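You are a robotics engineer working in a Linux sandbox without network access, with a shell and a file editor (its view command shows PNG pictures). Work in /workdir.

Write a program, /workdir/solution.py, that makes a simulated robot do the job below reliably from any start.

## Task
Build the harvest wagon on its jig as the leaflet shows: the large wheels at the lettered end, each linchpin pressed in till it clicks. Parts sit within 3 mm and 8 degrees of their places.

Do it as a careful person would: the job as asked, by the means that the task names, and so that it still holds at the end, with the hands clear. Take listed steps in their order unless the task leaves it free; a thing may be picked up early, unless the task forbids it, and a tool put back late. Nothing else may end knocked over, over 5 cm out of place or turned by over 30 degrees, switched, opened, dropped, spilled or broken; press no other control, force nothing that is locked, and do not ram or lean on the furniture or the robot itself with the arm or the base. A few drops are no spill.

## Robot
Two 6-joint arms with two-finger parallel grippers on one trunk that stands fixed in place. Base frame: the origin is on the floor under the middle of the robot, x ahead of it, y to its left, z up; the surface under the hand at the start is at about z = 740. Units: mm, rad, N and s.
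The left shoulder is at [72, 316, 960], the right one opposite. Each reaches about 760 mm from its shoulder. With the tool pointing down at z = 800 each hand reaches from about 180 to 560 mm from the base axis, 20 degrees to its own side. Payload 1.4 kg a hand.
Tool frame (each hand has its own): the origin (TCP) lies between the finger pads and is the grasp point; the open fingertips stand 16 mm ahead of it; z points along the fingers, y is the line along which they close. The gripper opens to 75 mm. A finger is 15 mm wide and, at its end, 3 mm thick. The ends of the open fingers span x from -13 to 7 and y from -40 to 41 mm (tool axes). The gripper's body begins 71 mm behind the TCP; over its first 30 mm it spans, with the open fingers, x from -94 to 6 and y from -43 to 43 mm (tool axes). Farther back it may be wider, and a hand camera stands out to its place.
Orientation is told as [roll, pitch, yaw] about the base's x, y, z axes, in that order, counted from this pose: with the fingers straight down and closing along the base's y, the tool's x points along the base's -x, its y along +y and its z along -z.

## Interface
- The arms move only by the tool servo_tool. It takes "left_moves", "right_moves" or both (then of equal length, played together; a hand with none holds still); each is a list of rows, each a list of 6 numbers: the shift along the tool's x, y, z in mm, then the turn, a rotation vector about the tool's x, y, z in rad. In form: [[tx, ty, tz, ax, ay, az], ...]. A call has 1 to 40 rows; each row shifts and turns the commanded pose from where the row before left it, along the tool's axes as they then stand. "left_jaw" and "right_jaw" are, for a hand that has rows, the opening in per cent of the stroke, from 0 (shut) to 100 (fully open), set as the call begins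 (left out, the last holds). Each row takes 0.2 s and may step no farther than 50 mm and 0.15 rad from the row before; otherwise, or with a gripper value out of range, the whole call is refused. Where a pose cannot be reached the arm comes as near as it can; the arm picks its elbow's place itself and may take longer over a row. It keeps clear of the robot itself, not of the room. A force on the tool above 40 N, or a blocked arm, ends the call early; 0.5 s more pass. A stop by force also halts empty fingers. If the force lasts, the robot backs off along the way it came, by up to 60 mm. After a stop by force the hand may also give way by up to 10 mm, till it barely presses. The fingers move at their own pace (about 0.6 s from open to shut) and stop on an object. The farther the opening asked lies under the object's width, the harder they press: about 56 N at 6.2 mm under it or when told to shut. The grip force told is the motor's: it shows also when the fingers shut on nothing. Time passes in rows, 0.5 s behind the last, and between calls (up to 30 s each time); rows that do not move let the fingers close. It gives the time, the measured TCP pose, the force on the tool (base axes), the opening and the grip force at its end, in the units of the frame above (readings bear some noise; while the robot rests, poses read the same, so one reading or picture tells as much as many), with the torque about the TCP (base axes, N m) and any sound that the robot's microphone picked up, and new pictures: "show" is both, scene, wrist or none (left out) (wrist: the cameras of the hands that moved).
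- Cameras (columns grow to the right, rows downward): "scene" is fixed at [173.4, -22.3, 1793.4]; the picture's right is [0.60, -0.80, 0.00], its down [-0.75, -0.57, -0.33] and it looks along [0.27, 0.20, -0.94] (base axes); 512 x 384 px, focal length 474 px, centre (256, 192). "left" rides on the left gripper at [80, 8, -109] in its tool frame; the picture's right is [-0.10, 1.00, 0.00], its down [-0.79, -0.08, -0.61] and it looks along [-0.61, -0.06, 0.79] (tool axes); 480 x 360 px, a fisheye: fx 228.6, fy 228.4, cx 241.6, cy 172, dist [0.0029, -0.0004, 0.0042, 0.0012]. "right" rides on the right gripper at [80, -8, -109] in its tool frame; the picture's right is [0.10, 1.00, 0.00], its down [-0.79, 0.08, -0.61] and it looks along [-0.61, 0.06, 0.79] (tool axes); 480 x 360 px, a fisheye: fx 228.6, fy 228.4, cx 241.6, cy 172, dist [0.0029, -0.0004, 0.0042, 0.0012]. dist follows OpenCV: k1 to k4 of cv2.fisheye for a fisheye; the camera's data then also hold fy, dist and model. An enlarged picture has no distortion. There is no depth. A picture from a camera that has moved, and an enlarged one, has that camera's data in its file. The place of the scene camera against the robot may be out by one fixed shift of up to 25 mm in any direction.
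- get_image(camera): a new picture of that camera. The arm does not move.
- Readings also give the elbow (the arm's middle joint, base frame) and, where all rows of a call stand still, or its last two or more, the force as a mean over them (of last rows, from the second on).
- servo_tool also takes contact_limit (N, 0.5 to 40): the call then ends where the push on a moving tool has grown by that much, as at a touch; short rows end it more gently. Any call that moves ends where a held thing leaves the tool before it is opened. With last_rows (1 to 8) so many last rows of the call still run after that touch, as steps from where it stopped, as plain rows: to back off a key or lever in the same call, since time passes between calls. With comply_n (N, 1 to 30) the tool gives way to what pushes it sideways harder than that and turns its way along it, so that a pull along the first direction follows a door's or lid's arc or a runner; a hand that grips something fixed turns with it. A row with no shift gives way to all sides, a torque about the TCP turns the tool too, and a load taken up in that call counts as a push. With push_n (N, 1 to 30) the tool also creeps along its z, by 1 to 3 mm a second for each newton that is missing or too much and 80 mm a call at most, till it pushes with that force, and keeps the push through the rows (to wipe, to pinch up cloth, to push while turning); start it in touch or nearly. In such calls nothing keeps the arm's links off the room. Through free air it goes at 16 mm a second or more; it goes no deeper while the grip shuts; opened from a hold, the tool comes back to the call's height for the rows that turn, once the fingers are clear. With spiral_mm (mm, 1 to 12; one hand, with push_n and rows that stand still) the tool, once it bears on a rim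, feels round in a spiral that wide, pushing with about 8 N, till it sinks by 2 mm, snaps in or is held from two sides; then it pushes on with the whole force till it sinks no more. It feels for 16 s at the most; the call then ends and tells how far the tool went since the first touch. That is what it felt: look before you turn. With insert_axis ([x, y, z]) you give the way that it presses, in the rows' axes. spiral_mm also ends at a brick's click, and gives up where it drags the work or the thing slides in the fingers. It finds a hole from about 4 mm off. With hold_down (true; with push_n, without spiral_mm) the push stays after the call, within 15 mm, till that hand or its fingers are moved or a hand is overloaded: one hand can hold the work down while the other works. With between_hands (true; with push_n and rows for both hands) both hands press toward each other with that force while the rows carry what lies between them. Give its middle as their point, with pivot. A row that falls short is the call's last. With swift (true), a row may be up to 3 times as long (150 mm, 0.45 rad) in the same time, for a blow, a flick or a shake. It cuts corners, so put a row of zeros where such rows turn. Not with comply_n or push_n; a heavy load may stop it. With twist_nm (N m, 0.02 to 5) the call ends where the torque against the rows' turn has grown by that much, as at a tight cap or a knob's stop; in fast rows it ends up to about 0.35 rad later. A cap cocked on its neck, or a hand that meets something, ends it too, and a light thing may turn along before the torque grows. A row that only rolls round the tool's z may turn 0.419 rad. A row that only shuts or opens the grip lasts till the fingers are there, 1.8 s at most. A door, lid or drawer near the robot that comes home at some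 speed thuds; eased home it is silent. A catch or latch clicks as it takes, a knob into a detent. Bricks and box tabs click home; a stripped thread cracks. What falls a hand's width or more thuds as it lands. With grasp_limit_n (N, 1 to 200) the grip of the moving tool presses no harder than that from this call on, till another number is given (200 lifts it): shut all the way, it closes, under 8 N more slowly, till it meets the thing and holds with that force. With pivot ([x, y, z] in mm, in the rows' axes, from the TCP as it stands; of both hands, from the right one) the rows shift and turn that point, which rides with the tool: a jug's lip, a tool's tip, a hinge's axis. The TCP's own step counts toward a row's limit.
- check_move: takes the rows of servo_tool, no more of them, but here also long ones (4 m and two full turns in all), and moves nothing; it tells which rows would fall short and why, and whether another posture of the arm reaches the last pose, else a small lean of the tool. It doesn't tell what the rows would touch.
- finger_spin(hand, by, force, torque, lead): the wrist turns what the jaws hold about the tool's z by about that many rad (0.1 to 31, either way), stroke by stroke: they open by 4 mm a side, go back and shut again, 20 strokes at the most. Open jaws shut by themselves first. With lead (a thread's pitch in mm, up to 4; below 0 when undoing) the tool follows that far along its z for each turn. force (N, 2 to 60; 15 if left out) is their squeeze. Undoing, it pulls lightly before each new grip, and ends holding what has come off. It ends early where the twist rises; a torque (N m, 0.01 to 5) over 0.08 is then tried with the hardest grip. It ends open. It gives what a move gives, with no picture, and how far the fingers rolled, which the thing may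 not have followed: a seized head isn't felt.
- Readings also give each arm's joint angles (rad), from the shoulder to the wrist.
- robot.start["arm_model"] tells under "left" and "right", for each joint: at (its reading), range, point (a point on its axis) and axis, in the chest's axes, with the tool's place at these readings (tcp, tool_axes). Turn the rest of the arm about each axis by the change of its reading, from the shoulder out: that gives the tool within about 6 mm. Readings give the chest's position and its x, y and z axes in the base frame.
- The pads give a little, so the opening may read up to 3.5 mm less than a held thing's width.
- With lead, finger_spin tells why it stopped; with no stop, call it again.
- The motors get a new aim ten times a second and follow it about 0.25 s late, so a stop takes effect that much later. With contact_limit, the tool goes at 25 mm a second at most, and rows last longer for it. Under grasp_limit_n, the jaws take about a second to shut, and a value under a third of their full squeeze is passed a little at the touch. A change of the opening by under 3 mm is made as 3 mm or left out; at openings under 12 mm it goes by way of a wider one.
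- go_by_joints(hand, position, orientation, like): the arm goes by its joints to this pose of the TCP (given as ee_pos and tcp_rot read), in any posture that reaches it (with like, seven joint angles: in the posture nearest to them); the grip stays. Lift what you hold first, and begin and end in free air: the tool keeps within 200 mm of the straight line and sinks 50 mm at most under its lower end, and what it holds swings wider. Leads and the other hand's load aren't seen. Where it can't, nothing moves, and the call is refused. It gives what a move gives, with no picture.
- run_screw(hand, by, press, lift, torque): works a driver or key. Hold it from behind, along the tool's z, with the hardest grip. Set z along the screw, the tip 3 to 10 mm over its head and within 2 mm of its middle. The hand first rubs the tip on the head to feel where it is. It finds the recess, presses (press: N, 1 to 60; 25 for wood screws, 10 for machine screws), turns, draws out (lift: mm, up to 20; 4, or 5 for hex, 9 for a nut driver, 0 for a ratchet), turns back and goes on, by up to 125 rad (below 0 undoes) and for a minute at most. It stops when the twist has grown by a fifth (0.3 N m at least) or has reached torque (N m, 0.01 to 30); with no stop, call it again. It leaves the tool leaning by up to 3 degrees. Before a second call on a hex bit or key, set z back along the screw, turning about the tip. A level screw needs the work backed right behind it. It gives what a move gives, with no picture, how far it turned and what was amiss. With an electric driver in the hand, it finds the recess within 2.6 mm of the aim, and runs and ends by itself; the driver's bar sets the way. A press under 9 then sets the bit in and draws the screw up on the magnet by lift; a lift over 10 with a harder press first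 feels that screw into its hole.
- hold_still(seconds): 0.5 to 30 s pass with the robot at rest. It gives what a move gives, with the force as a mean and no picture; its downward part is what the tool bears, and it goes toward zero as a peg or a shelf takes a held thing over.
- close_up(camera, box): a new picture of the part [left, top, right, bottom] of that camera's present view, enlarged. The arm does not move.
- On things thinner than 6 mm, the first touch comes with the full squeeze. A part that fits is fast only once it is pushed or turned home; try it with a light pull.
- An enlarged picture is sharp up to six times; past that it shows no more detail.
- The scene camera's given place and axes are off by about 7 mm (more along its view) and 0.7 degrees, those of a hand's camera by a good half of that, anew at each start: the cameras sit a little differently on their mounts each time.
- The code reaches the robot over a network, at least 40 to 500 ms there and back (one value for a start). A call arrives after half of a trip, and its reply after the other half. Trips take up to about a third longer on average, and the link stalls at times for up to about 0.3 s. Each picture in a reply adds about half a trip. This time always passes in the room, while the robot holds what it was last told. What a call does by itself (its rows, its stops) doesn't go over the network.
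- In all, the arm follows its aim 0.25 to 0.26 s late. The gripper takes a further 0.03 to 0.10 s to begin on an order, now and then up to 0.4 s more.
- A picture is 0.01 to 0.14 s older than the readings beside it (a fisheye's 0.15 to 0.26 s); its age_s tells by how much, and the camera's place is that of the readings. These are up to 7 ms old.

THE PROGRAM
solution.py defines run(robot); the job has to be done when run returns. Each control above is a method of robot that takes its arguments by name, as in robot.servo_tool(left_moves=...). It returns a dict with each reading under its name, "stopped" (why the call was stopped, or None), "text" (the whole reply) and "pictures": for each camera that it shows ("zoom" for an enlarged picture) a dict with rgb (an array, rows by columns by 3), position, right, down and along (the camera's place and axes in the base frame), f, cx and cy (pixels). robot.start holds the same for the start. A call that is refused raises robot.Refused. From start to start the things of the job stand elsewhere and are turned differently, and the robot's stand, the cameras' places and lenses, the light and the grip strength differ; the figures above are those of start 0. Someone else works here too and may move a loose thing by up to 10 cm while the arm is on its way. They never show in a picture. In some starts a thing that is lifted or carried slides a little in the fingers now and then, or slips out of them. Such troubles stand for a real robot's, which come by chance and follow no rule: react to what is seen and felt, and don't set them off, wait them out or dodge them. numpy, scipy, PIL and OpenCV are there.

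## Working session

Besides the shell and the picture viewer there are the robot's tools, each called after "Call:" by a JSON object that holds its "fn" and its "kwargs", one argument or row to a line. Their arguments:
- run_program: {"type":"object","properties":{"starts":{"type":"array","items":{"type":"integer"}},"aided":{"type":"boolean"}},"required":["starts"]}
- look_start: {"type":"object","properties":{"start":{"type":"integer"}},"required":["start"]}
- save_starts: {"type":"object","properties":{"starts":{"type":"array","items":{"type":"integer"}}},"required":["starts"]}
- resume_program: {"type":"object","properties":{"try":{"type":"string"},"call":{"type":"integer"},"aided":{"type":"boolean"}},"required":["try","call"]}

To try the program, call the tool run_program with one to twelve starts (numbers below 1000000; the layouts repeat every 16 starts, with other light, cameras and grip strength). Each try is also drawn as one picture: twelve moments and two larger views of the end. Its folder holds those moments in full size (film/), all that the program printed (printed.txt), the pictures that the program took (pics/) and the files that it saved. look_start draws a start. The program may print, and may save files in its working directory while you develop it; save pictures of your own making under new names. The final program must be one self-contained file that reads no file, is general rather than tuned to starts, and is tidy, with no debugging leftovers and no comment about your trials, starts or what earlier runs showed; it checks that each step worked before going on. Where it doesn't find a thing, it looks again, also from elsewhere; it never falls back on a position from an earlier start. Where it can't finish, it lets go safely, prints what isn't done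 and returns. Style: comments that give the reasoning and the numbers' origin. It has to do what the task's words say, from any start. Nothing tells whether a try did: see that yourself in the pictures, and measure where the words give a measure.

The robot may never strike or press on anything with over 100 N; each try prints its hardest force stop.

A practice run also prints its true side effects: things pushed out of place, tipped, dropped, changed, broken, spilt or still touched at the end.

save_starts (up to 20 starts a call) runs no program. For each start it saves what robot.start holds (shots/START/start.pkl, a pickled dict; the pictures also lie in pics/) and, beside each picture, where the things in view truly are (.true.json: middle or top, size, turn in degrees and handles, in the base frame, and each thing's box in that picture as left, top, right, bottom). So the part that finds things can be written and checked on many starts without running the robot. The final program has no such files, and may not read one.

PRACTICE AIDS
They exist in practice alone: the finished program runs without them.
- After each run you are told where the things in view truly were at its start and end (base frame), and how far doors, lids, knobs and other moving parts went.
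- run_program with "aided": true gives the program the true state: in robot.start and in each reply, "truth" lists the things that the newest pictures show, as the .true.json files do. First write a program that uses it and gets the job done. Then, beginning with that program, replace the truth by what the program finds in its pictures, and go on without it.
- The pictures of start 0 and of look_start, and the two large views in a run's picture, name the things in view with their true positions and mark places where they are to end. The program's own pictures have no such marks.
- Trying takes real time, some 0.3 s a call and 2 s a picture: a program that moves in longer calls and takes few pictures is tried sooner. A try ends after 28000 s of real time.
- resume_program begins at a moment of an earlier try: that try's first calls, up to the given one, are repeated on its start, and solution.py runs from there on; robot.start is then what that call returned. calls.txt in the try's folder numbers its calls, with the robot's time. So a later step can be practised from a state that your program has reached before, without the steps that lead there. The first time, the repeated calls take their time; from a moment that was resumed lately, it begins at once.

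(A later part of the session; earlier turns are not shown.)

View /workdir/v/c.png

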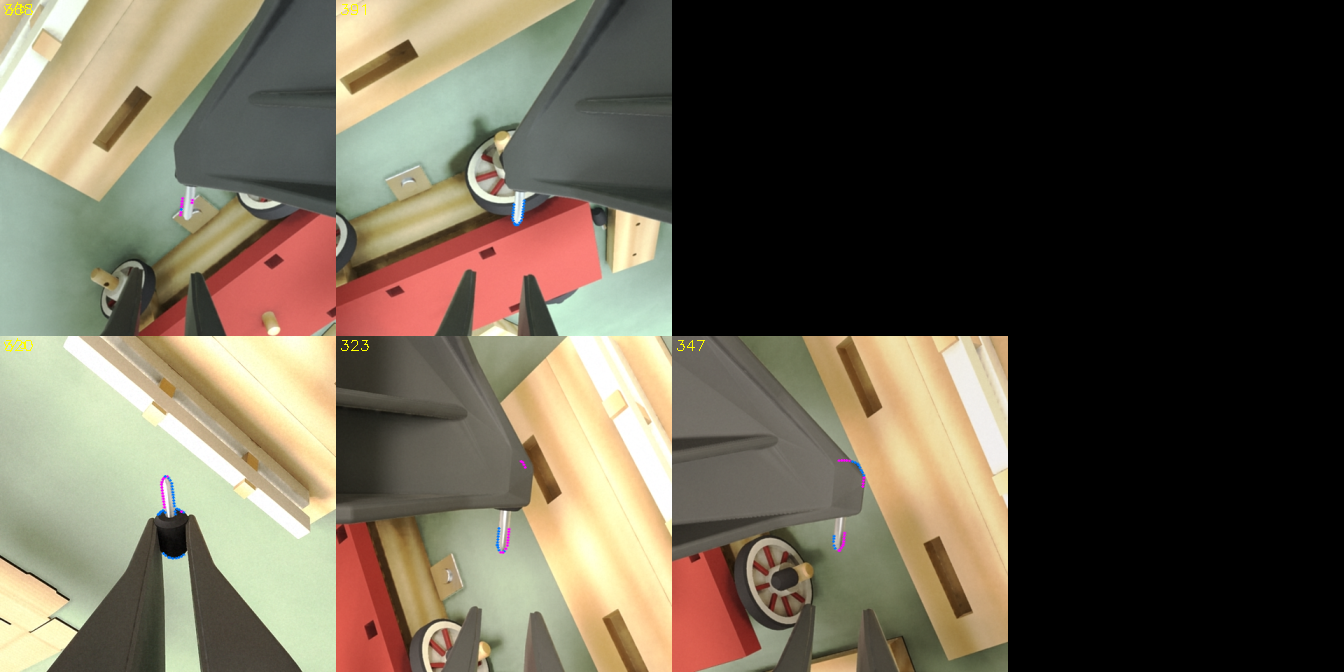

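```bash
cd /workdir && wc -l src/*.py && cat src/job.py
```

```text
   294 src/cell.py
   255 src/hand.py
   586 src/job.py
   152 src/kin.py
   176 src/parts.py
   350 src/plan.py
   294 src/vis.py
  2107 total


# ----------------------------------------------------------------------------------------------------- the job

COUNTER = KEEL + 3   # so far beyond the wagon's middle the other hand holds it down while a pin is pressed
BEARING = 5.0        # N with which it bears there at the least
LEVERAGE = (PIN_HOLE - KEEL) / (COUNTER + KEEL)   # its share of the force, by the levers about the keel's near edge


def places(wagon):
    """The leaflet's steps, in order."""
    steps, sides = [], (('left', 1), ('right', -1))
    for kind, end in ((LARGE, 'rear'), (SMALL, 'front')):
        x, z = AXLES[kind.name]
        steps += [(f'{end} {side} wheel', kind, shift((x, s * WHEEL_HOME, z)) @ ON_AXLE, -s * Y,
                   AXLE_END + HUB - WHEEL_HOME) for side, s in sides]
        steps += [(f'{end} {side} linchpin', PIN, shift((x, s * PIN_HOLE, z + AXLE_RADIUS)), -Z, 13,
                   [(k * x, -s * COUNTER, BED_TOP) for k in (-1, -0.75, -0.15, 0.15)]) for side, s in sides]
    steps.append(('pumpkin', PUMPKIN, shift(BED_TOP * Z), -Z, 14.5))
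    steps += [(f'{side} stake side', SIDE, shift((0, s * SOCKETS[1], BED_TOP - 13.4)), -Z, 13.4) for side, s in sides]
    return [Place(wagon, *step) for step in steps]


# What a camera misjudges is distance, so a part that misses its hole is tried again this much farther off (mm).
TRIALS = (0, 0, 1.2, -1.2, 0, 2.4, -2.4, 0.6, -0.6, 1.8, -1.8, 3.2, -3.2)
ATTEMPTS = 7   # for each step


class Job(Cell):

    def __init__(self, robot):
        super().__init__(robot)
        self.steps = []

    # ---- getting about

    def travel(self, hand, T, opening=None):
        hand.untrim()
        hand.haven = None
        if hand.adrift:
            hand.renew_command()
        if opening is not None and opening < hand.opening - 3:
            hand.jaws(opening)
        hand.follow(Space(hand).route(hand.joints_for(T), max(hand.opening, opening or 0)), opening)
        hand.haven = T

    def park(self, hand):
        if length(hand.tool[:3, 3] - parking(hand)[:3, 3]) > 30:
            self.travel(hand, parking(hand))
        hand.haven = None

    # ---- getting ready

    def look_round(self):
        scene = Eye(self.robot, 'scene', None)
        self.find_wagon(scene.lens)
        if self.wagon is None:
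            self.uncover_wagon(scene)
        self.find_leaflet(scene.lens)
        for hand in self.hands:
            self.park(hand)
        picture = scene.wide()   # now that no arm is in its way
        self.find_wagon(picture)
        pictures = [picture, scene.zoom(apply(self.wagon, 50 * Z), 330)]
        # The scene camera may be out by 32 mm and 0.7 degrees.
        if not self.sight_wagon(pictures, (20, 20, 20, 0.012, 0.012, 0.012), 25):
            raise Trouble('the wagon is not seen well enough')
        self.scene = Eye(self.robot, 'scene', picture.camera)
        self.find_leaflet(picture)
        self.survey(self.scene, picture)
        say('scene missed', [k.name for k in self.missing()])  #D

    def uncover_wagon(self, scene):
        """An arm may hide the wagon. Both draw up and back to their shoulders, and all three cameras look."""
        for inward in (0, 25, -25):
            for hand in self.hands:
                T, y = hand.tool, 1.1 * SHOULDER[hand.side][1]
                hand.glide(shift(max(980 - T[2, 3], 0) * Z) @ T, shift((250, y, 1010)) @ turn(Z, -np.sign(y) * inward) @ pose(DOWN),
                           step=30)
            for eye in [scene] + [hand.eye() for hand in self.hands]:
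                self.find_wagon(eye.wide())
                if self.wagon is not None:
                    return
        raise Trouble('the wagon was not found')

    def measure(self, hand):
        """Looks at the wagon from postures as unlike as may be, since the joints' readings are some degrees off."""
        centre, visited, tips = apply(self.wagon, 50 * Z), [], []
        for _ in range(10):
            choice = np.array(list(itertools.islice(viewpoints(hand, centre, (340, 410, 480), 29), 150)))
            weights = (2, 2, 2, 1, 1, 0.5)
            novelty = cdist(hand.joints_for(choice) * weights, np.reshape(visited, (-1, 6)) * weights).min(1, initial=9)
            self.travel(hand, choice[novelty.argmax()], 75)
            hand.shake(size=0.6)
            visited.append(hand.q)
            wide = hand.eye().wide()
            fit = self.sight_wagon([wide], (20, 20, 20, 0.05, 0.05, 0.05), 25 if len(tips) > 1 else 60)
            if fit:
                hand.correct(inv(fit.motion))
                fit = self.sight_wagon([wide, hand.eye().zoom(centre, 280)], (10, 10, 10, 0.03, 0.03, 0.03), 0)
                hand.untrim()
            if fit:
                self.sightings.append((hand, hand.q, wide.camera, fit.covariance))
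                tips.append(hand.view_fingertips())
                done = len(tips) >= 4 and hand.place_camera(tips)
                self.calibrate()
                self.survey(Eye(self.robot, hand.side, wide.camera), wide)
                if done:
                    return self.park(hand)
        raise Trouble(f'the {hand.side} arm could not be calibrated')

    def search(self, kinds):
        """Seeks missing things of these kinds with the scene camera, then with a hand's from spot after spot."""
        for hand in self.hands:
            self.park(hand)
        self.survey(self.scene, self.scene.wide())
        for x, y in itertools.product((-150, 0, 150), (140, -140, 280, -320)):
            spot = apply(self.wagon, (x, y, 0))
            hand = self.hands[int(spot[1] < 0)]
            T = next(viewpoints(hand, spot, (260, 320), 29), None) if set(kinds) & set(self.missing()) else None
            if T is not None:
                say('search', x, y, [k.name for k in self.missing()])  #D
                self.park(self.other(hand))
                self.travel(hand, T, 75)
                self.survey(hand.eye(), hand.eye().wide())

    # ---- looking closely

    def doubt(self, thing):
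        self.forget(thing)
        self.doubted.append(thing.centre)

    def look_at(self, hand, thing, search):
        """Refits a thing that the hand is about to take, and tells how far it was off. The hand's error is in that."""
        picture = hand.eye().zoom(thing.centre, 2 * (thing.kind.shape.radius + search) + 10)
        fit = Fit([picture], [thing.body], self.scenery(thing), thing.centre, (6, 6, 3, 0.03, 0.03, 0.1), search=search,
                  rounds=(8, 5, 3, 1.5))
        if fit.agreement < 0.45:
            self.doubt(thing)
            raise Trouble(f'the {thing.kind.name} is not where it was')
        thing.pose = fit.motion @ thing.pose

    def check_grip(self, hand, pictures):
        """Fits the held thing. The pads fix it along their closing line; it can slide and turn between them."""
        thing = hand.held
        fit = Fit(pictures, [thing.body], self.scenery(thing), apply(thing.pose, hand.point),
                  (2, 0.4, 2, 0.02, 0.1, 0.02), hand.tool[:3, :3], search=4, rounds=(8, 5, 3, 1.5))
        if fit.count < 12 or fit.agreement < 0.45:
            return
        hand.grip = inv(hand.tool) @ fit.motion @ thing.pose
        hand.carry()
        say('   grip', apply(hand.grip, hand.point), np.degrees(rotvec((hand.grip @ hand.nominal)[:3, :3])))  #D

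    def inspect(self, hand):
        self.check_grip(hand, [hand.eye().zoom(hand.held.centre, 2 * hand.held.kind.shape.radius + 20)])

    def look_in(self, hand, spot, search, witness=None):
        """One view of both the wagon and the held part, so that the camera's own errors cancel.

        A single view tells distance to 2 mm only; the camera of a `witness` hand adds what is missing.
        """
        eye, thing = hand.eye(), hand.held
        pictures = [eye.wide()]
        if thing:
            pictures.append(eye.zoom((spot + thing.centre) / 2, 2 * thing.kind.shape.radius + 40))
        fit = Fit(pictures, [(WAGON, self.wagon)], self.scenery(WAGON), spot, (4, 4, 4, 0.02, 0.02, 0.02), search=search,
                  rounds=(8, 5, 3, 1.5))
        if fit.agreement < 0.5:
            raise Trouble('the wagon is not seen well enough')
        hand.correct(inv(fit.motion))
        if thing:
            pictures[1].camera = hand.tool @ hand.mount
            if witness and witness.eye().sees(thing.centre):
                self.look_in(witness, spot, search)
                pictures.append(witness.eye().zoom(thing.centre, 60))
            self.check_grip(hand, pictures[1:])

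    # ---- taking and passing on

    def close_on(self, hand, thing, grasp, tool):
        hand.settle(thing.pose @ tool, 1.3, 0.6)
        say('   at', twist_of(inv(thing.pose @ tool) @ hand.tool, PINCH * Z))  #D
        hand.jaws(0)
        say('   opening', hand.opening, grasp.width)  #D
        if not hand.feels(grasp):
            raise Trouble(f'the fingers missed the {thing.kind.name}')
        hand.hold(thing, grasp, tool)

    def take(self, thing, hand, grasp, tool, opening):
        say('pick', thing.kind.name, thing.centre, hand.side, 'lean', np.degrees(np.arccos(-(thing.pose @ tool)[2, 2])).round(), grasp.point, grasp.width)  #D
        self.park(self.other(hand))
        self.travel(hand, backed(thing.pose @ tool), opening)
        hand.shake()
        self.look_at(hand, thing, 10)
        hand.settle(thing.pose @ tool @ shift(-15 * Z))
        self.look_at(hand, thing, 3)
        if thing.kind is PIN:
            # Too high, the fingers squeeze a pin out. Too low, they only brush the table, if they come straight down.
            thing.pose = shift(-1 * Z) @ thing.pose
            hand.settle(shift(6 * Z) @ thing.pose @ tool, 1.3, 0.6)
        self.close_on(hand, thing, grasp, tool)
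        hand.haven = lifted(hand.tool)

    def let_go(self, hand):
        hand.jaws(hand.grasp.release)
        hand.held, hand.haven = None, backed(hand.tool)
        hand.glide(hand.haven)

    def drag(self, holder, good):
        """Draws a holder by the least that makes `good()` true: the block by itself, a rack by its stake side.

        Till the stake sides are due it may go farther than it may stay, since it can be put back.
        """
        load = [thing for thing in self.things if thing.rides_on(holder)]
        handle = next((thing for thing in load if thing.kind in (BLOCK, SIDE)), None)
        if handle is None or holder.setbacks > 5:
            return False
        others, poses, start = self.bodies(*load) + self.leaflet, [thing.pose for thing in load], holder.pose
        least = min(gap(carried(start, holder.kind.balls), others) - 1, 2)
        leeway = 0.8 if self.undone()[0].kind is SIDE else 2.2

        def move(M):
            for thing, T in zip(load, poses):
                thing.pose = M @ T

        draws = [motion(np.r_[mm * turn(Z, way)[:3, 0], 0, 0, spin], holder.centre)
                 for mm, spin, way in itertools.product((20, 40, 80), (0, 0.35, -0.35), range(0, 360, 45))]
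        for M in [holder.found @ inv(start)] * bool(holder.astray() > 0.3) + draws:
            move(M)
            # The table's front edge is 235 mm before the wagon's middle.
            fine = (holder.astray() < leeway and holder.centre[0] > self.wagon[0, 3] - 205
                    and all(gap(carried(T, holder.kind.balls), others) > least for T in between(start, holder.pose, 20, 0.2))
                    and good())
            move(np.eye(4))
            pick = fine and Plan(self, handle, Place(np.eye(4), '', handle.kind, M @ handle.pose, -Z, 0)).picking(0, handle.pose)
            if pick and room(pick[1].joints_for(M @ handle.pose @ pick[3])) > 0.02:
                say('drag', holder.kind.name, twist_of(M, holder.centre))  #D
                hand = pick[1]
                holder.setbacks += 1
                self.take(handle, *pick[1:])
                try:
                    hand.creep([M @ hand.tool], 2)
                finally:
                    self.let_go(hand)
                    move(M)
                self.review(mounted=False)   # a stake side has some 10 mm of play in its rack
                return True
        return False

    def clear_lane(self, place):
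        """A rack may stand so near that a wheel would come down on it before the axle's tip."""
        mouth = carried(place.short_of(place.pose, place.depth + 6), place.kind.balls)
        for holder in self.holders():
            while gap(mouth, [holder.body]) < 1.5 and self.drag(holder, lambda: gap(mouth, [holder.body]) > 10):
                pass

    def put_back(self):
        for holder in self.holders():
            while holder.astray() > 0.8 and self.drag(holder, lambda: holder.astray() < 0.6):
                pass

    def make_way(self, plan):
        """Where no way leads home a rack may be to blame: it may hold the part too far off, or crowd the place."""
        thing, place = plan.thing, plan.place
        for rack in self.all_of(RACK):
            if thing.rides_on(rack) and self.drag(rack, lambda: self.best_pick([Plan(self, thing, place)])):
                return True
            crowds = not plan.feasible and gap(np.r_[place.pose[:3, 3], 100][None], [rack.body]) < 0
            if crowds and self.drag(rack, lambda: Plan(self, thing, place).feasible):
                return True
        return False

    def make_room(self, thing):
        """A part that lies against a holder leaves no room for a finger."""
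        return any(thing.gap_to(holder) < 12 and not thing.rides_on(holder) and self.drag(holder, lambda: thing.gap_to(holder) > 17)
                   for holder in self.holders())

    def line_up(self, giver, taker, search):
        """The taker looks at the thing and the giver at the taker's fingertips: each view gives the other's depth."""
        thing, spread = giver.held, np.diag([3.0, 3, 3, 0.01, 0.01, 0.01]) ** 2
        picture = taker.eye().zoom(thing.centre, 2 * (thing.kind.shape.radius + search) + 10)
        fit = Fit([picture], [thing.body], self.scenery(thing), thing.centre, spread, search=search, rounds=(8, 5, 3, 1.5))
        if fit.agreement > 0.45:
            taker.correct(inv(fit.motion))
            spread = fit.covariance + spread / 100
        elif search > 10:
            raise Trouble(f'the {taker.side} hand does not see the {thing.kind.name}')
        if search < 10 and thing.kind is PIN:
            bodies = taker.bodies(fingers=TIPS)
            fit = Fit([giver.eye().zoom(apply(taker.tool, PINCH * Z), 60)], bodies[:2], self.scenery(taker) + bodies[2:],
                      thing.centre, spread, search=search, rounds=(8, 5, 3, 1.5))
            if fit.agreement > 0.6 and fit.count > 15:
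                taker.correct(fit.motion)

    def hand_over(self, giver, G, grasp, tool):
        thing, taker = giver.held, self.other(giver)
        say('hand over', G[:3, 3], 'leans', [np.degrees(np.arccos(-T[2, 2])).round() for T in (G, G @ giver.grip @ tool)], grasp.point, grasp.width)  #D
        self.park(taker)
        self.travel(giver, G)
        giver.shake()
        self.inspect(giver)
        self.travel(taker, backed(thing.pose @ tool), grasp.opening)
        taker.shake()
        for mm, search in ((STAND_OFF, 12), (22, 4), (8, 2)):
            if mm < STAND_OFF:
                taker.settle(thing.pose @ tool @ shift(-mm * Z))
            self.line_up(giver, taker, search)
        self.close_on(taker, thing, grasp, tool)
        giver.held, taker.haven = None, None
        self.let_go(giver)
        self.park(giver)
        self.inspect(taker)

    def lay_down(self, plan, hand):
        """It may roll or topple there, so it is forgotten and has to be found anew."""
        thing, T = hand.held, plan.resting(hand)
        self.park(self.other(hand))
        say('lay down', apply(T @ hand.grip, hand.held.kind.shape.centre))  #D
        self.travel(hand, lifted(T))
        hand.creep([shift(-2 * Z) @ T], 3)
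        self.forget(thing)
        self.let_go(hand)

    # ---- putting in place

    def steady(self, hand, T):
        """Sets the shut fingertips on the wagon and leaves them bearing on it. Gives the readings for no force."""
        spot = apply(T, TIP)
        say('steady', hand.side, apply(inv(self.wagon), spot), 'lean', np.degrees(np.arccos(-T[2, 2])).round())  #D
        self.travel(hand, lifted(T), 0)
        hand.shake()
        self.look_in(hand, spot, 8)
        hand.settle(shift(9 * Z) @ T, 2.0)
        hand.creep([shift(-2 * Z) @ T], 1.5)
        q = hand.joints_for(T)
        hand.play(list(np.linspace(hand.aim, q + hand.lead + hand.push(q, -BEARING * Z), 5)[1:]))
        say('   bear', apply(inv(self.wagon) @ hand.tool, TIP), 'force', hand.force)  #D
        return q

    def press(self, place, hand, home, force, hold):
        """One stroke of the part toward `home`, and of the other hand on the wagon from its readings `hold`."""
        ways = {hand: hand.stroke(hand.joints_for(home @ inv(hand.grip)), force * place.way)}
        if hold is not None:
            ways[self.other(hand)] = self.other(hand).stroke(hold, -max(LEVERAGE * force, BEARING) * Z, -BEARING * Z)
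        with contextlib.suppress(Trouble):   # a stop only ends the stroke early; the next look tells how far it got
            self.play(ways)
        say('   stroke', force, hand.force, self.other(hand).force)  #D
        if not hand.feels(hand.grasp):
            raise Trouble(f'the {place.kind.name} has slipped')

    def insert(self, plan, hand, T):
        place, thing, holder = plan.place, plan.thing, self.other(hand) if plan.place.counter else None
        home, clicks = T @ hand.grip, self.clicks
        spot = apply(place.short_of(home, place.depth), thing.kind.nose(home, place.way))
        say('insert', place.name, hand.side, 'lean', np.degrees(np.arccos(-T[2, 2])).round(), 'q', hand.joints_for(T))  #D

        def tool(short):
            return place.short_of(home, short) @ inv(hand.grip)

        self.park(self.other(hand))
        self.travel(hand, place.lane(T)[-1])
        hold = holder and self.steady(holder, plan.at_place[hand][0])
        hand.shake()
        self.look_in(hand, spot, 8)
        for trial in TRIALS:
            hand.haven = tool(place.depth + 6)
            hand.settle(hand.haven)
            self.look_in(hand, spot, 2, holder)
            place.miss(thing, home)  #D
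            offset = shift(trial * unit(place.across(spot - (hand.tool @ hand.mount)[:3, 3])))
            hand.creep([offset @ tool(place.depth + 3), offset @ tool(place.depth - 9)], 0.6)
            place.miss(thing, home)  #D
            self.look_in(hand, spot, 3)
            off, short = place.miss(thing, home)
            if short < place.depth - 0.8 and length(off) < 2.5 + abs(trial) / 2:
                hand.correct(shift(-off))   # the hole now tells where the part is
                self.press(place, hand, home, 4, hold)
                self.look_in(hand, spot, 3)
                off, short = place.miss(thing, home)
                if self.clicks > clicks or (short < place.depth - 3.5 and length(off) < 4):
                    return self.press_home(place, hand, home, hold, clicks)
            say('   NOT IN')  #D
            hand.glide(place.short_of(hand.tool, place.depth + 7 - short), step=4)
        raise Trouble(f'the {place.name} does not go in')

    def press_home(self, place, hand, home, hold, clicks):
        """Ever firmer strokes: on a pin till it clicks, on another part till it is seen to be home.

        From here on the part is let go whatever happens, since pulling it out would lift the wagon off its jig.
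        """
        thing = place.thing = hand.held
        thing.mounted, short = True, place.miss(thing, home)[1]
        for force in (18, 24, FIRMEST, FIRMEST) if place.counter else (8, 8):
            if not (self.clicks > clicks if place.counter else short < 1):
                self.press(place, hand, home, force, hold)
                self.look_in(hand, place.pose[:3, 3], 3)
                short = place.miss(thing, home)[1]
        # A pin that is down after the firmest strokes is home, even if its click went unheard.
        place.done = self.clicks > clicks or short < (0.7 if place.counter else 2)
        self.let_go(hand)
        if place.counter:
            self.other(hand).relax()
            self.other(hand).glide(lifted(self.other(hand).tool))
        self.look_at(hand, thing, 3)
        thing.pose = place.short_of(home, 0 if place.done else short)
        if not place.done:
            raise Trouble(f'the {place.name} is not home')

    def press_again(self, place):
        """Takes hold of a part that is set in but not home."""
        thing, plan = place.thing, Plan(self, place.thing, place)
        options = [(*plan.placing(hand, grasp.tool, grasp.opening, 2.5), hand, grasp)
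                   for hand in self.hands for grasp in place.kind.grasps]
        _, T, hand, grasp = min(options, key=lambda option: option[0] + option[3].cost)
        if T is None:
            raise Trouble(f'the {place.name} cannot be reached')
        self.take(thing, hand, grasp, inv(thing.pose) @ shift((thing.pose - place.pose)[:3, 3]) @ T, grasp.opening)
        home = T @ hand.grip
        hold = self.steady(self.other(hand), plan.at_place[hand][0]) if place.counter else None
        self.look_in(hand, place.pose[:3, 3], 3)
        self.press_home(place, hand, home, hold, self.clicks)

    def best_pick(self, plans, numbers=range(PASSES + 1)):
        """The plan and the pick that need the fewest handovers; among those, the nearest part and the easiest way."""
        for passes in numbers:
            options = [(plan, pick) for plan in plans if (pick := plan.picking(passes, plan.thing.pose))]
            if options:
                return min(options, key=lambda o: o[1][0] + length(o[0].thing.centre - o[0].place.pose[:3, 3]) / 100)

    def choose(self, place):
        """Failing a way home, a part is taken anyhow, to be laid down where it can be taken better."""
        plans = [Plan(self, thing, place) for thing in self.all_of(place.kind) if not thing.mounted]
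        best = self.best_pick(plans)
        if not best and plans and self.make_way(plans[0]):
            return self.choose(place)
        best = best or self.best_pick([plan for plan in plans if plan.feasible], [None])
        if best:
            return best
        if any(self.make_room(plan.thing) for plan in plans):
            return self.choose(place)
        for plan in plans:
            self.doubt(plan.thing)
        raise Trouble(f'no {place.kind.name} can be found and reached')

    def fit_part(self, place):
        """Brings one part to its place, taking up the work wherever an earlier attempt left it."""
        for hand in self.hands:
            hand.untrim()
        if place.thing in self.things:
            return place.done or self.press_again(place)
        hand = next((hand for hand in self.hands if hand.held), None)
        if hand:
            plan = Plan(self, hand.held, place)
            hand.held.setbacks += 1
            if hand.held.setbacks > 2:   # it may not lie in the fingers as it seems to
                self.lay_down(plan, hand)
                raise Trouble(f'the {place.kind.name} has to be taken anew')
        else:
            if self.missing():
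                self.search([place.kind])
            if place.kind is SIDE:
                self.put_back()
            self.clear_lane(place)
            plan, (_, hand, *grip) = self.choose(place)
            self.take(plan.thing, hand, *grip)
            hand.glide(hand.haven)
        self.inspect(hand)
        for passes in range(PASSES, -1, -1):
            hand = next(hand for hand in self.hands if hand.held)
            hand.untrim()
            T = plan.placing(hand, inv(hand.grip), hand.grasp.release, 1)[1]
            if T is not None:
                return self.insert(plan, hand, T)
            meeting = next(filter(None, (plan.meeting(hand, hand.grasp, hand.grip, n + 1) for n in range(passes))), None)
            if not meeting:
                break
            self.hand_over(hand, *meeting)
        self.lay_down(plan, hand)
        raise Trouble(f'the {place.kind.name} has to be taken anew')

    # ---- the whole job

    def draw_back(self, hand):
        """Goes straight back to the hand's haven. What is caught fast is let go, and has to be found anew."""
        haven, hand.haven = hand.haven, None
        hand.failed.append(haven)
        hand.relax()
        if hand.held:
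            with contextlib.suppress(Trouble):
                hand.glide(haven, step=5)
            if length(hand.tool[:3, 3] - haven[:3, 3]) > 12:
                self.forget(hand.held)
                hand.relax()
                self.let_go(hand)
        else:
            hand.jaws(max(hand.opening + 5, 12.5))
            hand.glide(haven, step=5)

    def recover(self):
        """After trouble: finds out what the hands still hold, takes them back and looks what has changed."""
        order = sorted(self.hands, key=lambda hand: not hand.held)   # the hand that steadies the wagon goes last
        for hand in order:
            if hand.held and hand.held.mounted:
                hand.held, hand.haven = None, backed(hand.tool)
            elif hand.held and not hand.feels(hand.grasp):
                self.forget(hand.held)
                hand.held = None
            if hand.haven is not None:
                self.draw_back(hand)
        for hand in self.hands:
            if self.missing():
                self.survey(hand.eye(), hand.eye().wide())
        self.review(mounted=False)

    def persist(self, name, step, *arguments):
        for attempt in range(ATTEMPTS):
            try:
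                if attempt and self.scene:
                    self.recover()
                return step(*arguments)
            except Trouble as trouble:
                print(f'{name}: {trouble}')
                say('TROUBLE', name, trouble)  #D
                snap(self, 'trouble')  #D
        raise Trouble(f'gave up on the {name}')

    def review(self, mounted=True):
        """Looks the mounted or the loose things over from above, and forgets what is in plain view and yet not there.

        A loose thing that has been pushed a little is followed, with all that stands in it.
        """
        for hand in sorted(self.hands, key=lambda hand: bool(hand.held)):
            self.park(hand)
        overview = self.scene.zoom(apply(self.wagon, 50 * Z), 280)
        self.sight_wagon([overview], (3, 3, 3, 0.002, 0.002, 0.005), 3)
        for thing in sorted(self.things, key=lambda thing: thing.kind not in HOLDERS):
            if thing.mounted != mounted or thing not in self.things or any(thing is hand.held for hand in self.hands):
                continue
            search = 25 if thing.kind in HOLDERS else 4
            picture = overview if mounted else self.scene.zoom(thing.centre, 2 * (thing.kind.shape.radius + search) + 30)
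            fit = Fit([picture], [thing.body], self.scenery(thing), thing.centre, (search, search, 1, 0.01, 0.01, 0.1),
                      search=search, rounds=(8, 5, 3, 1.5))
            say('review', thing.kind.name, round(fit.agreement, 2), round(fit.score, 2), fit.count, fit.expected, twist_of(fit.motion, thing.centre))  #D
            if fit.expected > 20 and fit.agreement < (0.25 if mounted else 0.4):
                self.forget(thing)
            elif fit.count > 20 and fit.agreement > 0.6 and not mounted:
                for rider in [known for known in self.things if known.rides_on(thing)]:
                    rider.pose = fit.motion @ rider.pose

    def build(self):
        self.persist('first look', self.look_round)
        self.steps = places(self.wagon)
        for hand in self.hands:
            self.persist('calibration', self.measure, hand)
        self.persist('search', self.search, NEEDED)
        snap(self, 'prep')  #D
        for _ in range(2):   # the second round makes good what the review found amiss
            for place in self.undone():
                say('=====', place.name)  #D
                self.persist(place.name, self.fit_part, place)
                snap(self, self.steps.index(place))  #D
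            self.persist('review', self.review)

    def undone(self):
        return [place for place in self.steps if not (place.done and place.thing in self.things)]

    def stand_down(self):
        """Lays down what is still held and takes the hands clear."""
        self.recover()
        for hand in self.hands:
            if hand.held:
                self.lay_down(Plan(self, hand.held, self.undone()[0]), hand)
                self.park(hand)


def run(robot):
    job = Job(robot)
    try:
        job.build()
    except Trouble as trouble:
        print(trouble)
        if job.scene:
            with contextlib.suppress(Trouble):
                job.persist('way back', job.stand_down)
    undone = [place.name for place in job.undone()] if job.steps else ['everything']
    print('Not done: ' + ', '.join(undone) if undone else 'The wagon is built.')
```

```bash
cd /workdir && cat src/plan.py
```

```text
# ---------------------------------------------------------------------------------------------------- planning

MARGIN = 18.0     # kept on long ways, where the arm trails and is known to a few millimetres only
STAND_OFF = 45.0  # a hand comes in and backs out by this much along its fingers
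LIFT = 40.0
PASSES = 2        # the most handovers for one part
FIRMEST = 31.0    # N: push fits take up to 25 and the joints' friction some more; the robot stops at 40
GAZE = unit((-0.29, 0, 0.96))   # from the camera, in the tool's axes: near the picture's middle, clear of the fingers


def strain(hand, T, reserve=0.06):
    """How awkward each of a stack of tool poses is for the arm; infinite where a joint has less than `reserve` left."""
    spare, lowest = room(hand.joints_for(T)), (T[..., 2, :3] @ PALM_CORNERS.T).min(-1) + T[..., 2, 3]
    cost = 0.1 / np.maximum(spare, 0.06) + 1.5 * (1 + T[..., 2, 2])
    for P in hand.failed:   # a pose within 80 mm and 18 degrees of one that did not work is the second choice
        cost += (np.linalg.norm(T[..., :3, 3] - P[:3, 3], axis=-1) < 80) & ((T[..., :3, :3] * P[:3, :3]).sum((-1, -2)) > 2.9)
    return np.where((spare > reserve) & (lowest > TABLE), cost, np.inf)


def strain_pressing(hand, poses, reserve=0.06):
    """The same for pressing down from these poses: the aims have to lead far, and yet stay within their ranges."""
    cost = strain(hand, poses, reserve)
    for i in cheapest(cost, None):
        q = hand.joints_for(poses[i])
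        lead = hand.push(q, -FIRMEST * Z)
        cost[i] += 4 * length(lead) if room(q + lead) > reserve - 0.04 else np.inf
    return cost


def in_sight(camera, points, bodies, beyond):
    """The share of the points that the camera sees past the bodies, with so many mm free behind them."""
    rays = points - camera[:3, 3]
    distance = np.linalg.norm(rays, axis=1)
    return np.mean(cast(bodies, camera[:3, 3], rays / distance[:, None], -1e4)[0] > distance + beyond)


def cheapest(cost, most):
    """The indices of the finite costs, in rising order."""
    order = np.argsort(cost, axis=None)[:most]
    return [np.unravel_index(i, cost.shape) for i in order if np.isfinite(cost.flat[i])]


def attitudes(most_lean):
    """Tool orientations all round, the fingers leaning up to that many degrees from straight down."""
    leans = [rot(np.radians((a, b, 0))) for a, b in itertools.product(range(-90, 91, 15), repeat=2)
             if np.hypot(a, b) <= most_lean]
    return np.array([pose(R @ rot(Z * np.radians(yaw)) @ DOWN) for R in leans for yaw in range(0, 360, 20)])


def parking(hand):
    """A tool pose out to the hand's own side, away from the other's work."""
    y = hand.cell.wagon[1, 3]
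    return pose(rot(-0.2 * Y) @ DOWN, (280, np.clip(y + 370, 300, 520) if hand.side == 'left' else min(y - 420, -300), 1010))


def backed(T):
    return T @ shift(-STAND_OFF * Z)


def lifted(T):
    return shift(LIFT * Z) @ T


def aside(hand, T):
    return shift(np.sign(SHOULDER[hand.side][1]) * 90 * Y) @ T


class Space:
    """What one hand has to keep clear of. The other arm is taken as it stands, or with the tool pose given."""

    def __init__(self, hand, other_at=None, without=None, berth=0.0):
        cell, other = hand.cell, hand.cell.other(hand)
        self.hand, self.berth = hand, berth
        self.bodies = cell.bodies(hand.held, without) + cell.surroundings()
        self.other = other.bodies(None if other_at is None else other.joints_for(other_at))

    def clearance(self, q, opening, loaded=False):
        balls = self.hand.balls(q, opening)
        if loaded and self.hand.held:
            balls = np.vstack([balls, carried(self.hand.tool_at(q) @ self.hand.grip, self.hand.held.kind.balls)])
        return min(gap(balls, self.bodies), gap(balls, self.other) - self.berth)

    def allows(self, poses, opening, margin=2.0):
        """Whether the hand can go straight through these poses. The first is the tightest and is tried first."""
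        way = poses[:1]
        for T in poses[1:]:
            way += between(way[-1], T, 14, 0.2)
        joints = (self.hand.joints_for(T) for T in way)
        return all(room(q) > 0.02 and self.clearance(q, opening) > margin for q in joints)

    def route(self, goal, opening):
        """Joint readings that lead to `goal` by straight ways in joint space, round all that is in the way.

        Of a net of likely waypoints the shortest way is tried, and its first blocked leg is struck out.
        """
        hand = self.hand
        ends = [hand.q, goal]
        tips = [hand.tool_at(q) for q in ends]
        tight = [self.clearance(q, opening, True) for q in ends]

        def free(q):
            # An end may lie nearer to something than the margin; from there the way has to draw off.
            at = hand.tool_at(q)[:3, 3]
            need = min([MARGIN] + [c - 2 + length(at - T[:3, 3]) / 8 for c, T in zip(tight, tips)])
            return room(q) > -0.05 and self.clearance(q, opening, True) >= need

        @functools.cache
        def passable(i, j):
            a, b = nodes[i], nodes[j]
            return all(map(free, np.linspace(a, b, int(np.abs(b - a) @ (500, 500, 450, 250, 180, 100) / 25) + 3)))

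        nodes = ends
        if passable(0, 1):
            return [goal]
        random = np.random.default_rng(0)
        vias = [hand.joints_for(shift(way) @ T) for T in tips for way in
                (50 * Z, 110 * Z, 170 * Z, -60 * T[:3, 2], 100 * Z - 70 * X, *random.normal((0, 0, 40), 50, (12, 3)))]
        vias += [hand.joints_for(aside(hand, T)) for T in tips]
        vias += [ends[0] + (goal - ends[0]) * random.random() + random.normal((0, -0.3, 0, 0, 0, 0), 0.35)
                 for _ in range(50)]
        nodes = ends + [q for q in vias if room(q) > 0 and free(q)]
        far = cdist(*2 * [np.array(nodes) * (1, 1, 1, 0.5, 0.5, 0.3)]) + 0.15
        for _ in range(600):
            onward = dijkstra(far, indices=1, return_predecessors=True)[1]
            if onward[0] < 0:
                break
            way = [0]
            while way[-1] != 1:
                way.append(onward[way[-1]])
            legs = sorted((min(leg), max(leg)) for leg in zip(way, way[1:]))
            blocked = next((leg for leg in legs if not passable(*leg)), None)
            if not blocked:
                return [nodes[i] for i in way[1:]]
            far[blocked] = far[blocked[::-1]] = np.inf
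        raise Trouble(f'the {hand.side} arm finds no free way')


def viewpoints(hand, target, distances, margin):
    """Tool poses from which the hand's camera looks at `target`, the easiest first."""
    space = Space(hand)
    poses = np.concatenate([shift(target) @ attitudes(45) @ shift(-hand.mount[:3, 3] - d * GAZE) for d in distances])
    cost = strain(hand, poses)
    return (poses[i] for i in cheapest(cost, 600) if space.allows([poses[i]], 75, margin))


def lookout(hand, camera):
    """Where the hand waits while the scene camera looks: it parks, unless it would hide less somewhere else."""
    grid = [*itertools.product((-200, -100, 0, 100), (-260, -130, 130, 260), (10,))]
    points = apply(hand.cell.wagon, grid + [*itertools.product((-90, -30, 30, 90), (-70, -25, 25, 70), (50,))])

    def seen(T):
        return in_sight(camera, points, hand.bodies(hand.joints_for(T)), 0)

    if seen(parking(hand)) > 0.85:
        return parking(hand)
    space = Space(hand)
    poses = [shift(SHOULDER[hand.side] * (1, 1, 0)) @ turn(Z, bearing) @ pose(rot(-0.2 * Y) @ DOWN, (reach, 0, z))
             for z in (1010, 900) for reach in (240, 340) for bearing in range(-75, 76, 15)]
    return max([parking(hand)] + [T for T in poses if space.allows([T], 75, 29)], key=seen)


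class Place:
    """Where a part is to end: it goes in along `way` and is `depth` mm in when it is home.

    A push down outside the keel would tip the wagon off its jig. So for such a place the other hand
    bears on one of the spots `counter`, which lie about over the keel's far edge.
    """

    def __init__(self, wagon, name, kind, T, way, depth, counter=()):
        self.name, self.kind, self.pose, self.way, self.depth = name, kind, wagon @ T, wagon[:3, :3] @ way, depth
        self.counter = [apply(wagon, spot) for spot in counter]
        self.thing, self.done = None, False   # the part that has been set in, and whether it is known to be home

    def short_of(self, T, mm):
        return shift(-mm * self.way) @ T

    def across(self, v):
        return v - (v @ self.way) * self.way

    def miss(self, thing, home):
        """How far the thing's leading end is off the way in (a vector), and how far short of home it is."""
        nose = thing.kind.nose(home, self.way)
        v = apply(thing.pose, nose) - apply(home, nose)
        say('   miss', self.across(v), 'short', round(-v @ self.way, 2), 'tilt', np.degrees(rotvec((thing.pose @ inv(home))[:3, :3])))  #D
        return self.across(v), -v @ self.way

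    def lane(self, T):
        """From the tool's pose at home back to the mouth, to where the hand arrives."""
        mouth = self.short_of(T, self.depth + 5)
        return [T, mouth, shift(25 * Z) @ mouth]


class Plan:
    """The ways to bring a part to its place: straight from where it lies, or passed from hand to hand.

    A lying pin has to be turned upright, and one arm may reach a part while only the other reaches its place.
    """

    def __init__(self, cell, thing, place):
        self.cell, self.thing, self.place, self.kind, self.grasps = cell, thing, place, place.kind, place.kind.grasps
        self.tools = self.kind.alike[:, None] @ np.array([grasp.tool for grasp in self.grasps])
        self.spaces = {hand: Space(hand, parking(cell.other(hand)), thing) for hand in cell.hands}
        self.own, self.rehearsed = np.array([grasp.cost for grasp in self.grasps]), {}
        # For each hand that may do the placing: the other's pose meanwhile, what that costs, and the room that it leaves.
        self.at_place = {hand: self.steadying(hand) if place.counter else (None, 0, self.spaces[hand]) for hand in cell.hands}
        # Two hands can hold a pin at once only by its two ends.
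        points = np.array([grasp.point for grasp in self.grasps])
        apart = np.where((cdist(points, points) > 15) | (self.kind is not PIN), 0, np.inf)
        # onward[n]: for each hand and grasp, the least cost of all that follows with n handovers to come.
        self.onward = [{hand: self.own + [self.placing(hand, grasp.tool, grasp.release, 2.5)[0] for grasp in self.grasps]
                        for hand in cell.hands}]
        self.feasible = any(np.isfinite(cost).any() for cost in self.onward[0].values())
        for _ in range(PASSES):
            self.onward.append({hand: self.own + (apart + self.onward[-1][cell.other(hand)]).min(1) for hand in cell.hands})

    # ---- at the place

    def steadying(self, placer):
        """Finds a pose for the other hand with its shut fingertips on the wagon, its camera on the place and its bulk
        away from it."""
        holder, place = self.cell.other(placer), self.place
        tools = place.pose @ self.tools[::3, [grasp.width > 10 for grasp in self.grasps]]
        free = (tools[i] for i in cheapest(strain_pressing(placer, tools), None)
                if self.spaces[placer].allows(place.lane(tools[i]), 15, 2.5))
        heads = list(itertools.islice(free, 100))[::8]   # a sample of the placer's better poses
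        poses = np.concatenate([shift(spot) @ attitudes(75) @ shift(-TIP) for spot in place.counter])
        apart = [np.linalg.norm((apply(poses, s.centre) - place.pose[:3, 3])[:, :2], axis=1) for s in PALM]
        pin = apply(place.short_of(place.pose, place.depth + 6), self.kind.balls[:, :3])
        cost = strain_pressing(holder, poses) + np.maximum(170 - np.min(apart, 0), 0) / 70
        # The robot guards its arms against each other by their readings, which may lie 10 mm nearer than they are.
        for berth, i in itertools.product((22, 10), cheapest(cost, 600 if heads else 0)):
            T, camera = poses[i], poses[i] @ holder.mount
            if (unit(pin[0] - camera[:3, 3]) @ camera[:3, 2] > 0.7 and in_sight(camera, pin, gripper(T, 0), 0) > 0.9
                    and self.spaces[holder].allows([shift(12 * Z) @ T, lifted(T)], 0, 5)):
                space = Space(placer, T, self.thing, berth)
                if sum(space.allows([P, backed(P)], 15, 2.5) for P in heads) > len(heads) / 4:
                    return T, cost[i], space

    def placing(self, hand, tool, opening, margin):
        """The cost and the tool's pose at home, for a tool that has this pose in the part's frame.

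        Planning ahead takes a wider margin (mm; 25 mrad in the joints for each) than the real grip is given later.
        """
        if self.at_place[hand]:
            poses, (holding, extra, space) = self.place.pose @ self.kind.alike @ tool, self.at_place[hand]
            cost = extra + np.maximum((strain if holding is None else strain_pressing)(hand, poses, margin / 40),
                                      strain(hand, self.place.short_of(poses, self.place.depth), margin / 40))
            for i in cheapest(cost, None):
                if all(space.allows(way, opening, margin) for way in ([poses[i], backed(poses[i])], self.place.lane(poses[i]))):
                    return cost[i], poses[i]
        return np.inf, None

    # ---- on the table

    def picking(self, passes, at):
        """How to take the thing from the pose `at`, so that so many handovers bring it home (None: take it anyhow).

        Gives the cost, the hand, the grasp, the tool's pose in the thing's frame and the opening; or None.
        """
        hands, poses = self.cell.hands, at @ self.tools
        widths = np.array([grasp.width for grasp in self.grasps])
        digs = apply(poses, TIP)[..., 2] - np.abs(poses[..., 2, 1]) * (widths / 2 + 4) < TABLE
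        cost = np.array([strain(hand, poses) + np.where(digs, np.inf, 0)
                         + (self.own if passes is None else self.onward[passes][hand]) for hand in hands])
        for h, i, g in cheapest(cost, 1500):
            T, hand, grasp, space = poses[i, g], hands[h], self.grasps[g], self.spaces[hands[h]]
            opening = next((o for o in (grasp.opening, grasp.width + 4)
                            if all(space.allows([T, P], o, 1.5) for P in (backed(T), lifted(T)))), None)
            if (opening and in_sight(T @ shift(-15 * Z) @ hand.mount, apply(at, self.near(i, grasp)), space.bodies, -1) > 0.5
                    and (passes is None or self.leads_home(hand, g, passes))):
                return cost[h, i, g], hand, grasp, self.tools[i, g], opening

    def near(self, i, grasp):
        """The points of the thing that a camera has to see for this grasp."""
        points = apply(self.kind.alike[i], self.kind.balls[:, :3])
        return points[np.linalg.norm(self.kind.balls[:, :3] - grasp.point, axis=1) < grasp.width / 2 + 7]

    def resting(self, hand):
        """A tool pose that lays the held thing on a free spot, best one from which a way leads home."""
        space, balls = self.spaces[hand], self.kind.balls
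        # The table's front edge is about 235 mm before the wagon's middle.
        spots = [apply(self.cell.wagon, (x, y, 0)) for x in range(-195, 120, 25) for y in range(-330, 300, 25)]
        spots = [spot for spot in spots if gap(np.r_[spot + 30 * Z, self.kind.shape.radius][None], self.cell.bodies(self.thing)) > 12]
        turns = np.concatenate([attitudes(60), [turn(Z, yaw) @ pose(hand.tool[:3, :3]) for yaw in range(0, 360, 20)]])
        centre = apply(turns @ hand.grip, self.kind.shape.centre)
        height = centre[:, 2] - (balls[:, :3] @ (turns @ hand.grip)[:, 2, :3].T + (turns @ hand.grip)[:, 2, 3]).min(0)
        turns[:, :3, 3] = np.outer(height + 0.5, Z) - centre
        poses = np.array([shift(spot) @ turns for spot in spots])
        cost = strain(hand, poses) + height + np.abs(poses[..., 1, 3]) / 200   # flat, and between the two arms
        free = (poses[i] for i in cheapest(cost, 4000) if space.allows([poses[i], backed(poses[i])], hand.grasp.release, 1.5))
        free = list(itertools.islice(free, 200))[::20]
        if not free:
            raise Trouble(f'there is no free spot for the {self.kind.name}')
        return next((T for T in free if any(self.picking(n, T @ hand.grip) for n in range(PASSES + 1))), free[0])

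    # ---- from hand to hand

    def leads_home(self, hand, g, passes):
        if passes and (hand, g, passes) not in self.rehearsed:
            self.rehearsed[hand, g, passes] = self.meeting(hand, self.grasps[g], inv(self.grasps[g].tool), passes)
        return not passes or self.rehearsed[hand, g, passes] is not None

    def meeting(self, giver, grasp, grip, passes):
        """The giver's pose, and the taker's grasp and pose in the thing's frame, for the first of so many handovers."""
        taker = self.cell.other(giver)
        spins = np.arange(0, len(self.tools), 2 if self.kind.round else 1)
        useful = np.isfinite(self.onward[passes - 1][taker])
        giving = gripper(np.eye(4), grasp.release)

        def fits(i, g):
            """The fingers pass each other, coming and going, and the taker sees its aim with no black finger behind."""
            T, balls = grip @ self.tools[i, g], gripper_balls(self.grasps[g].opening)
            points = apply(grip, self.near(i, self.grasps[g]))
            return (all(in_sight(T @ shift(-mm * Z) @ taker.mount, points, giving, 300) > 0.45 for mm in (8, STAND_OFF))
                    and all(gap(carried(M, balls), giving) > 3 for mm in (0, 10, 25, STAND_OFF)
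                            for M in (T @ shift(-mm * Z), shift(mm * Z) @ T)))

        pairs = [(i, g) for g in np.nonzero(useful)[0] for i in spins if fits(i, g)]
        if not pairs:
            return None
        i, g = np.transpose(pairs)
        relative, x = grip @ self.tools[i, g], self.cell.wagon[0, 3]
        for spot in ((max(x - 130, 370), 0, 880), (max(x - 130, 370), 0, 940), (max(x - 60, 420), 0, 980)):
            poses = shift(spot) @ attitudes(75) @ shift(-PINCH * Z)
            poses = poses[np.isfinite(strain(giver, poses))]
            cost = strain(giver, poses)[:, None] + strain(taker, poses[:, None] @ relative) + self.onward[passes - 1][taker][g]
            for n, in cheapest(cost.min(0), 60):
                for k, in cheapest(cost[:, n], 12):
                    if self.can_meet(giver, poses[k], grasp.release, grip, poses[k] @ relative[n], self.grasps[g[n]].opening):
                        if self.leads_home(taker, g[n], passes - 1):
                            return poses[k], self.grasps[g[n]], self.tools[i[n], g[n]]
                        break

    def can_meet(self, giver, G, release, grip, T, opening):
        taker = self.cell.other(giver)
        # The robot guards its hands against each other by its readings, so they have to be apart there as well.
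        as_read = [forward(hand.side, hand.joints_for(P)) for hand, P in ((giver, G), (taker, T))]
        balls, giving = gripper_balls(opening), gripper(as_read[0], release)
        if any(gap(carried(M, balls), giving) < 3 for mm in (0, 10, 25)
               for M in (as_read[1] @ shift(-mm * Z), shift(mm * as_read[0][:3, 2]) @ as_read[1])):
            return False
        for hand, P, other, width in ((taker, T, G, opening), (giver, G, T, release)):
            # Neither hand may be caught behind the other: each can back out and then draw off to its own side.
            space = Space(hand, other, self.thing)
            if not (space.allows([backed(P), aside(hand, backed(P))], width, 0.7 * MARGIN) and space.allows([P, backed(P)], width)):
                return False
        space = self.spaces[giver]
        return min(space.clearance(giver.joints_for(G), release), gap(carried(G @ grip, self.kind.balls), space.bodies)) > MARGIN
```

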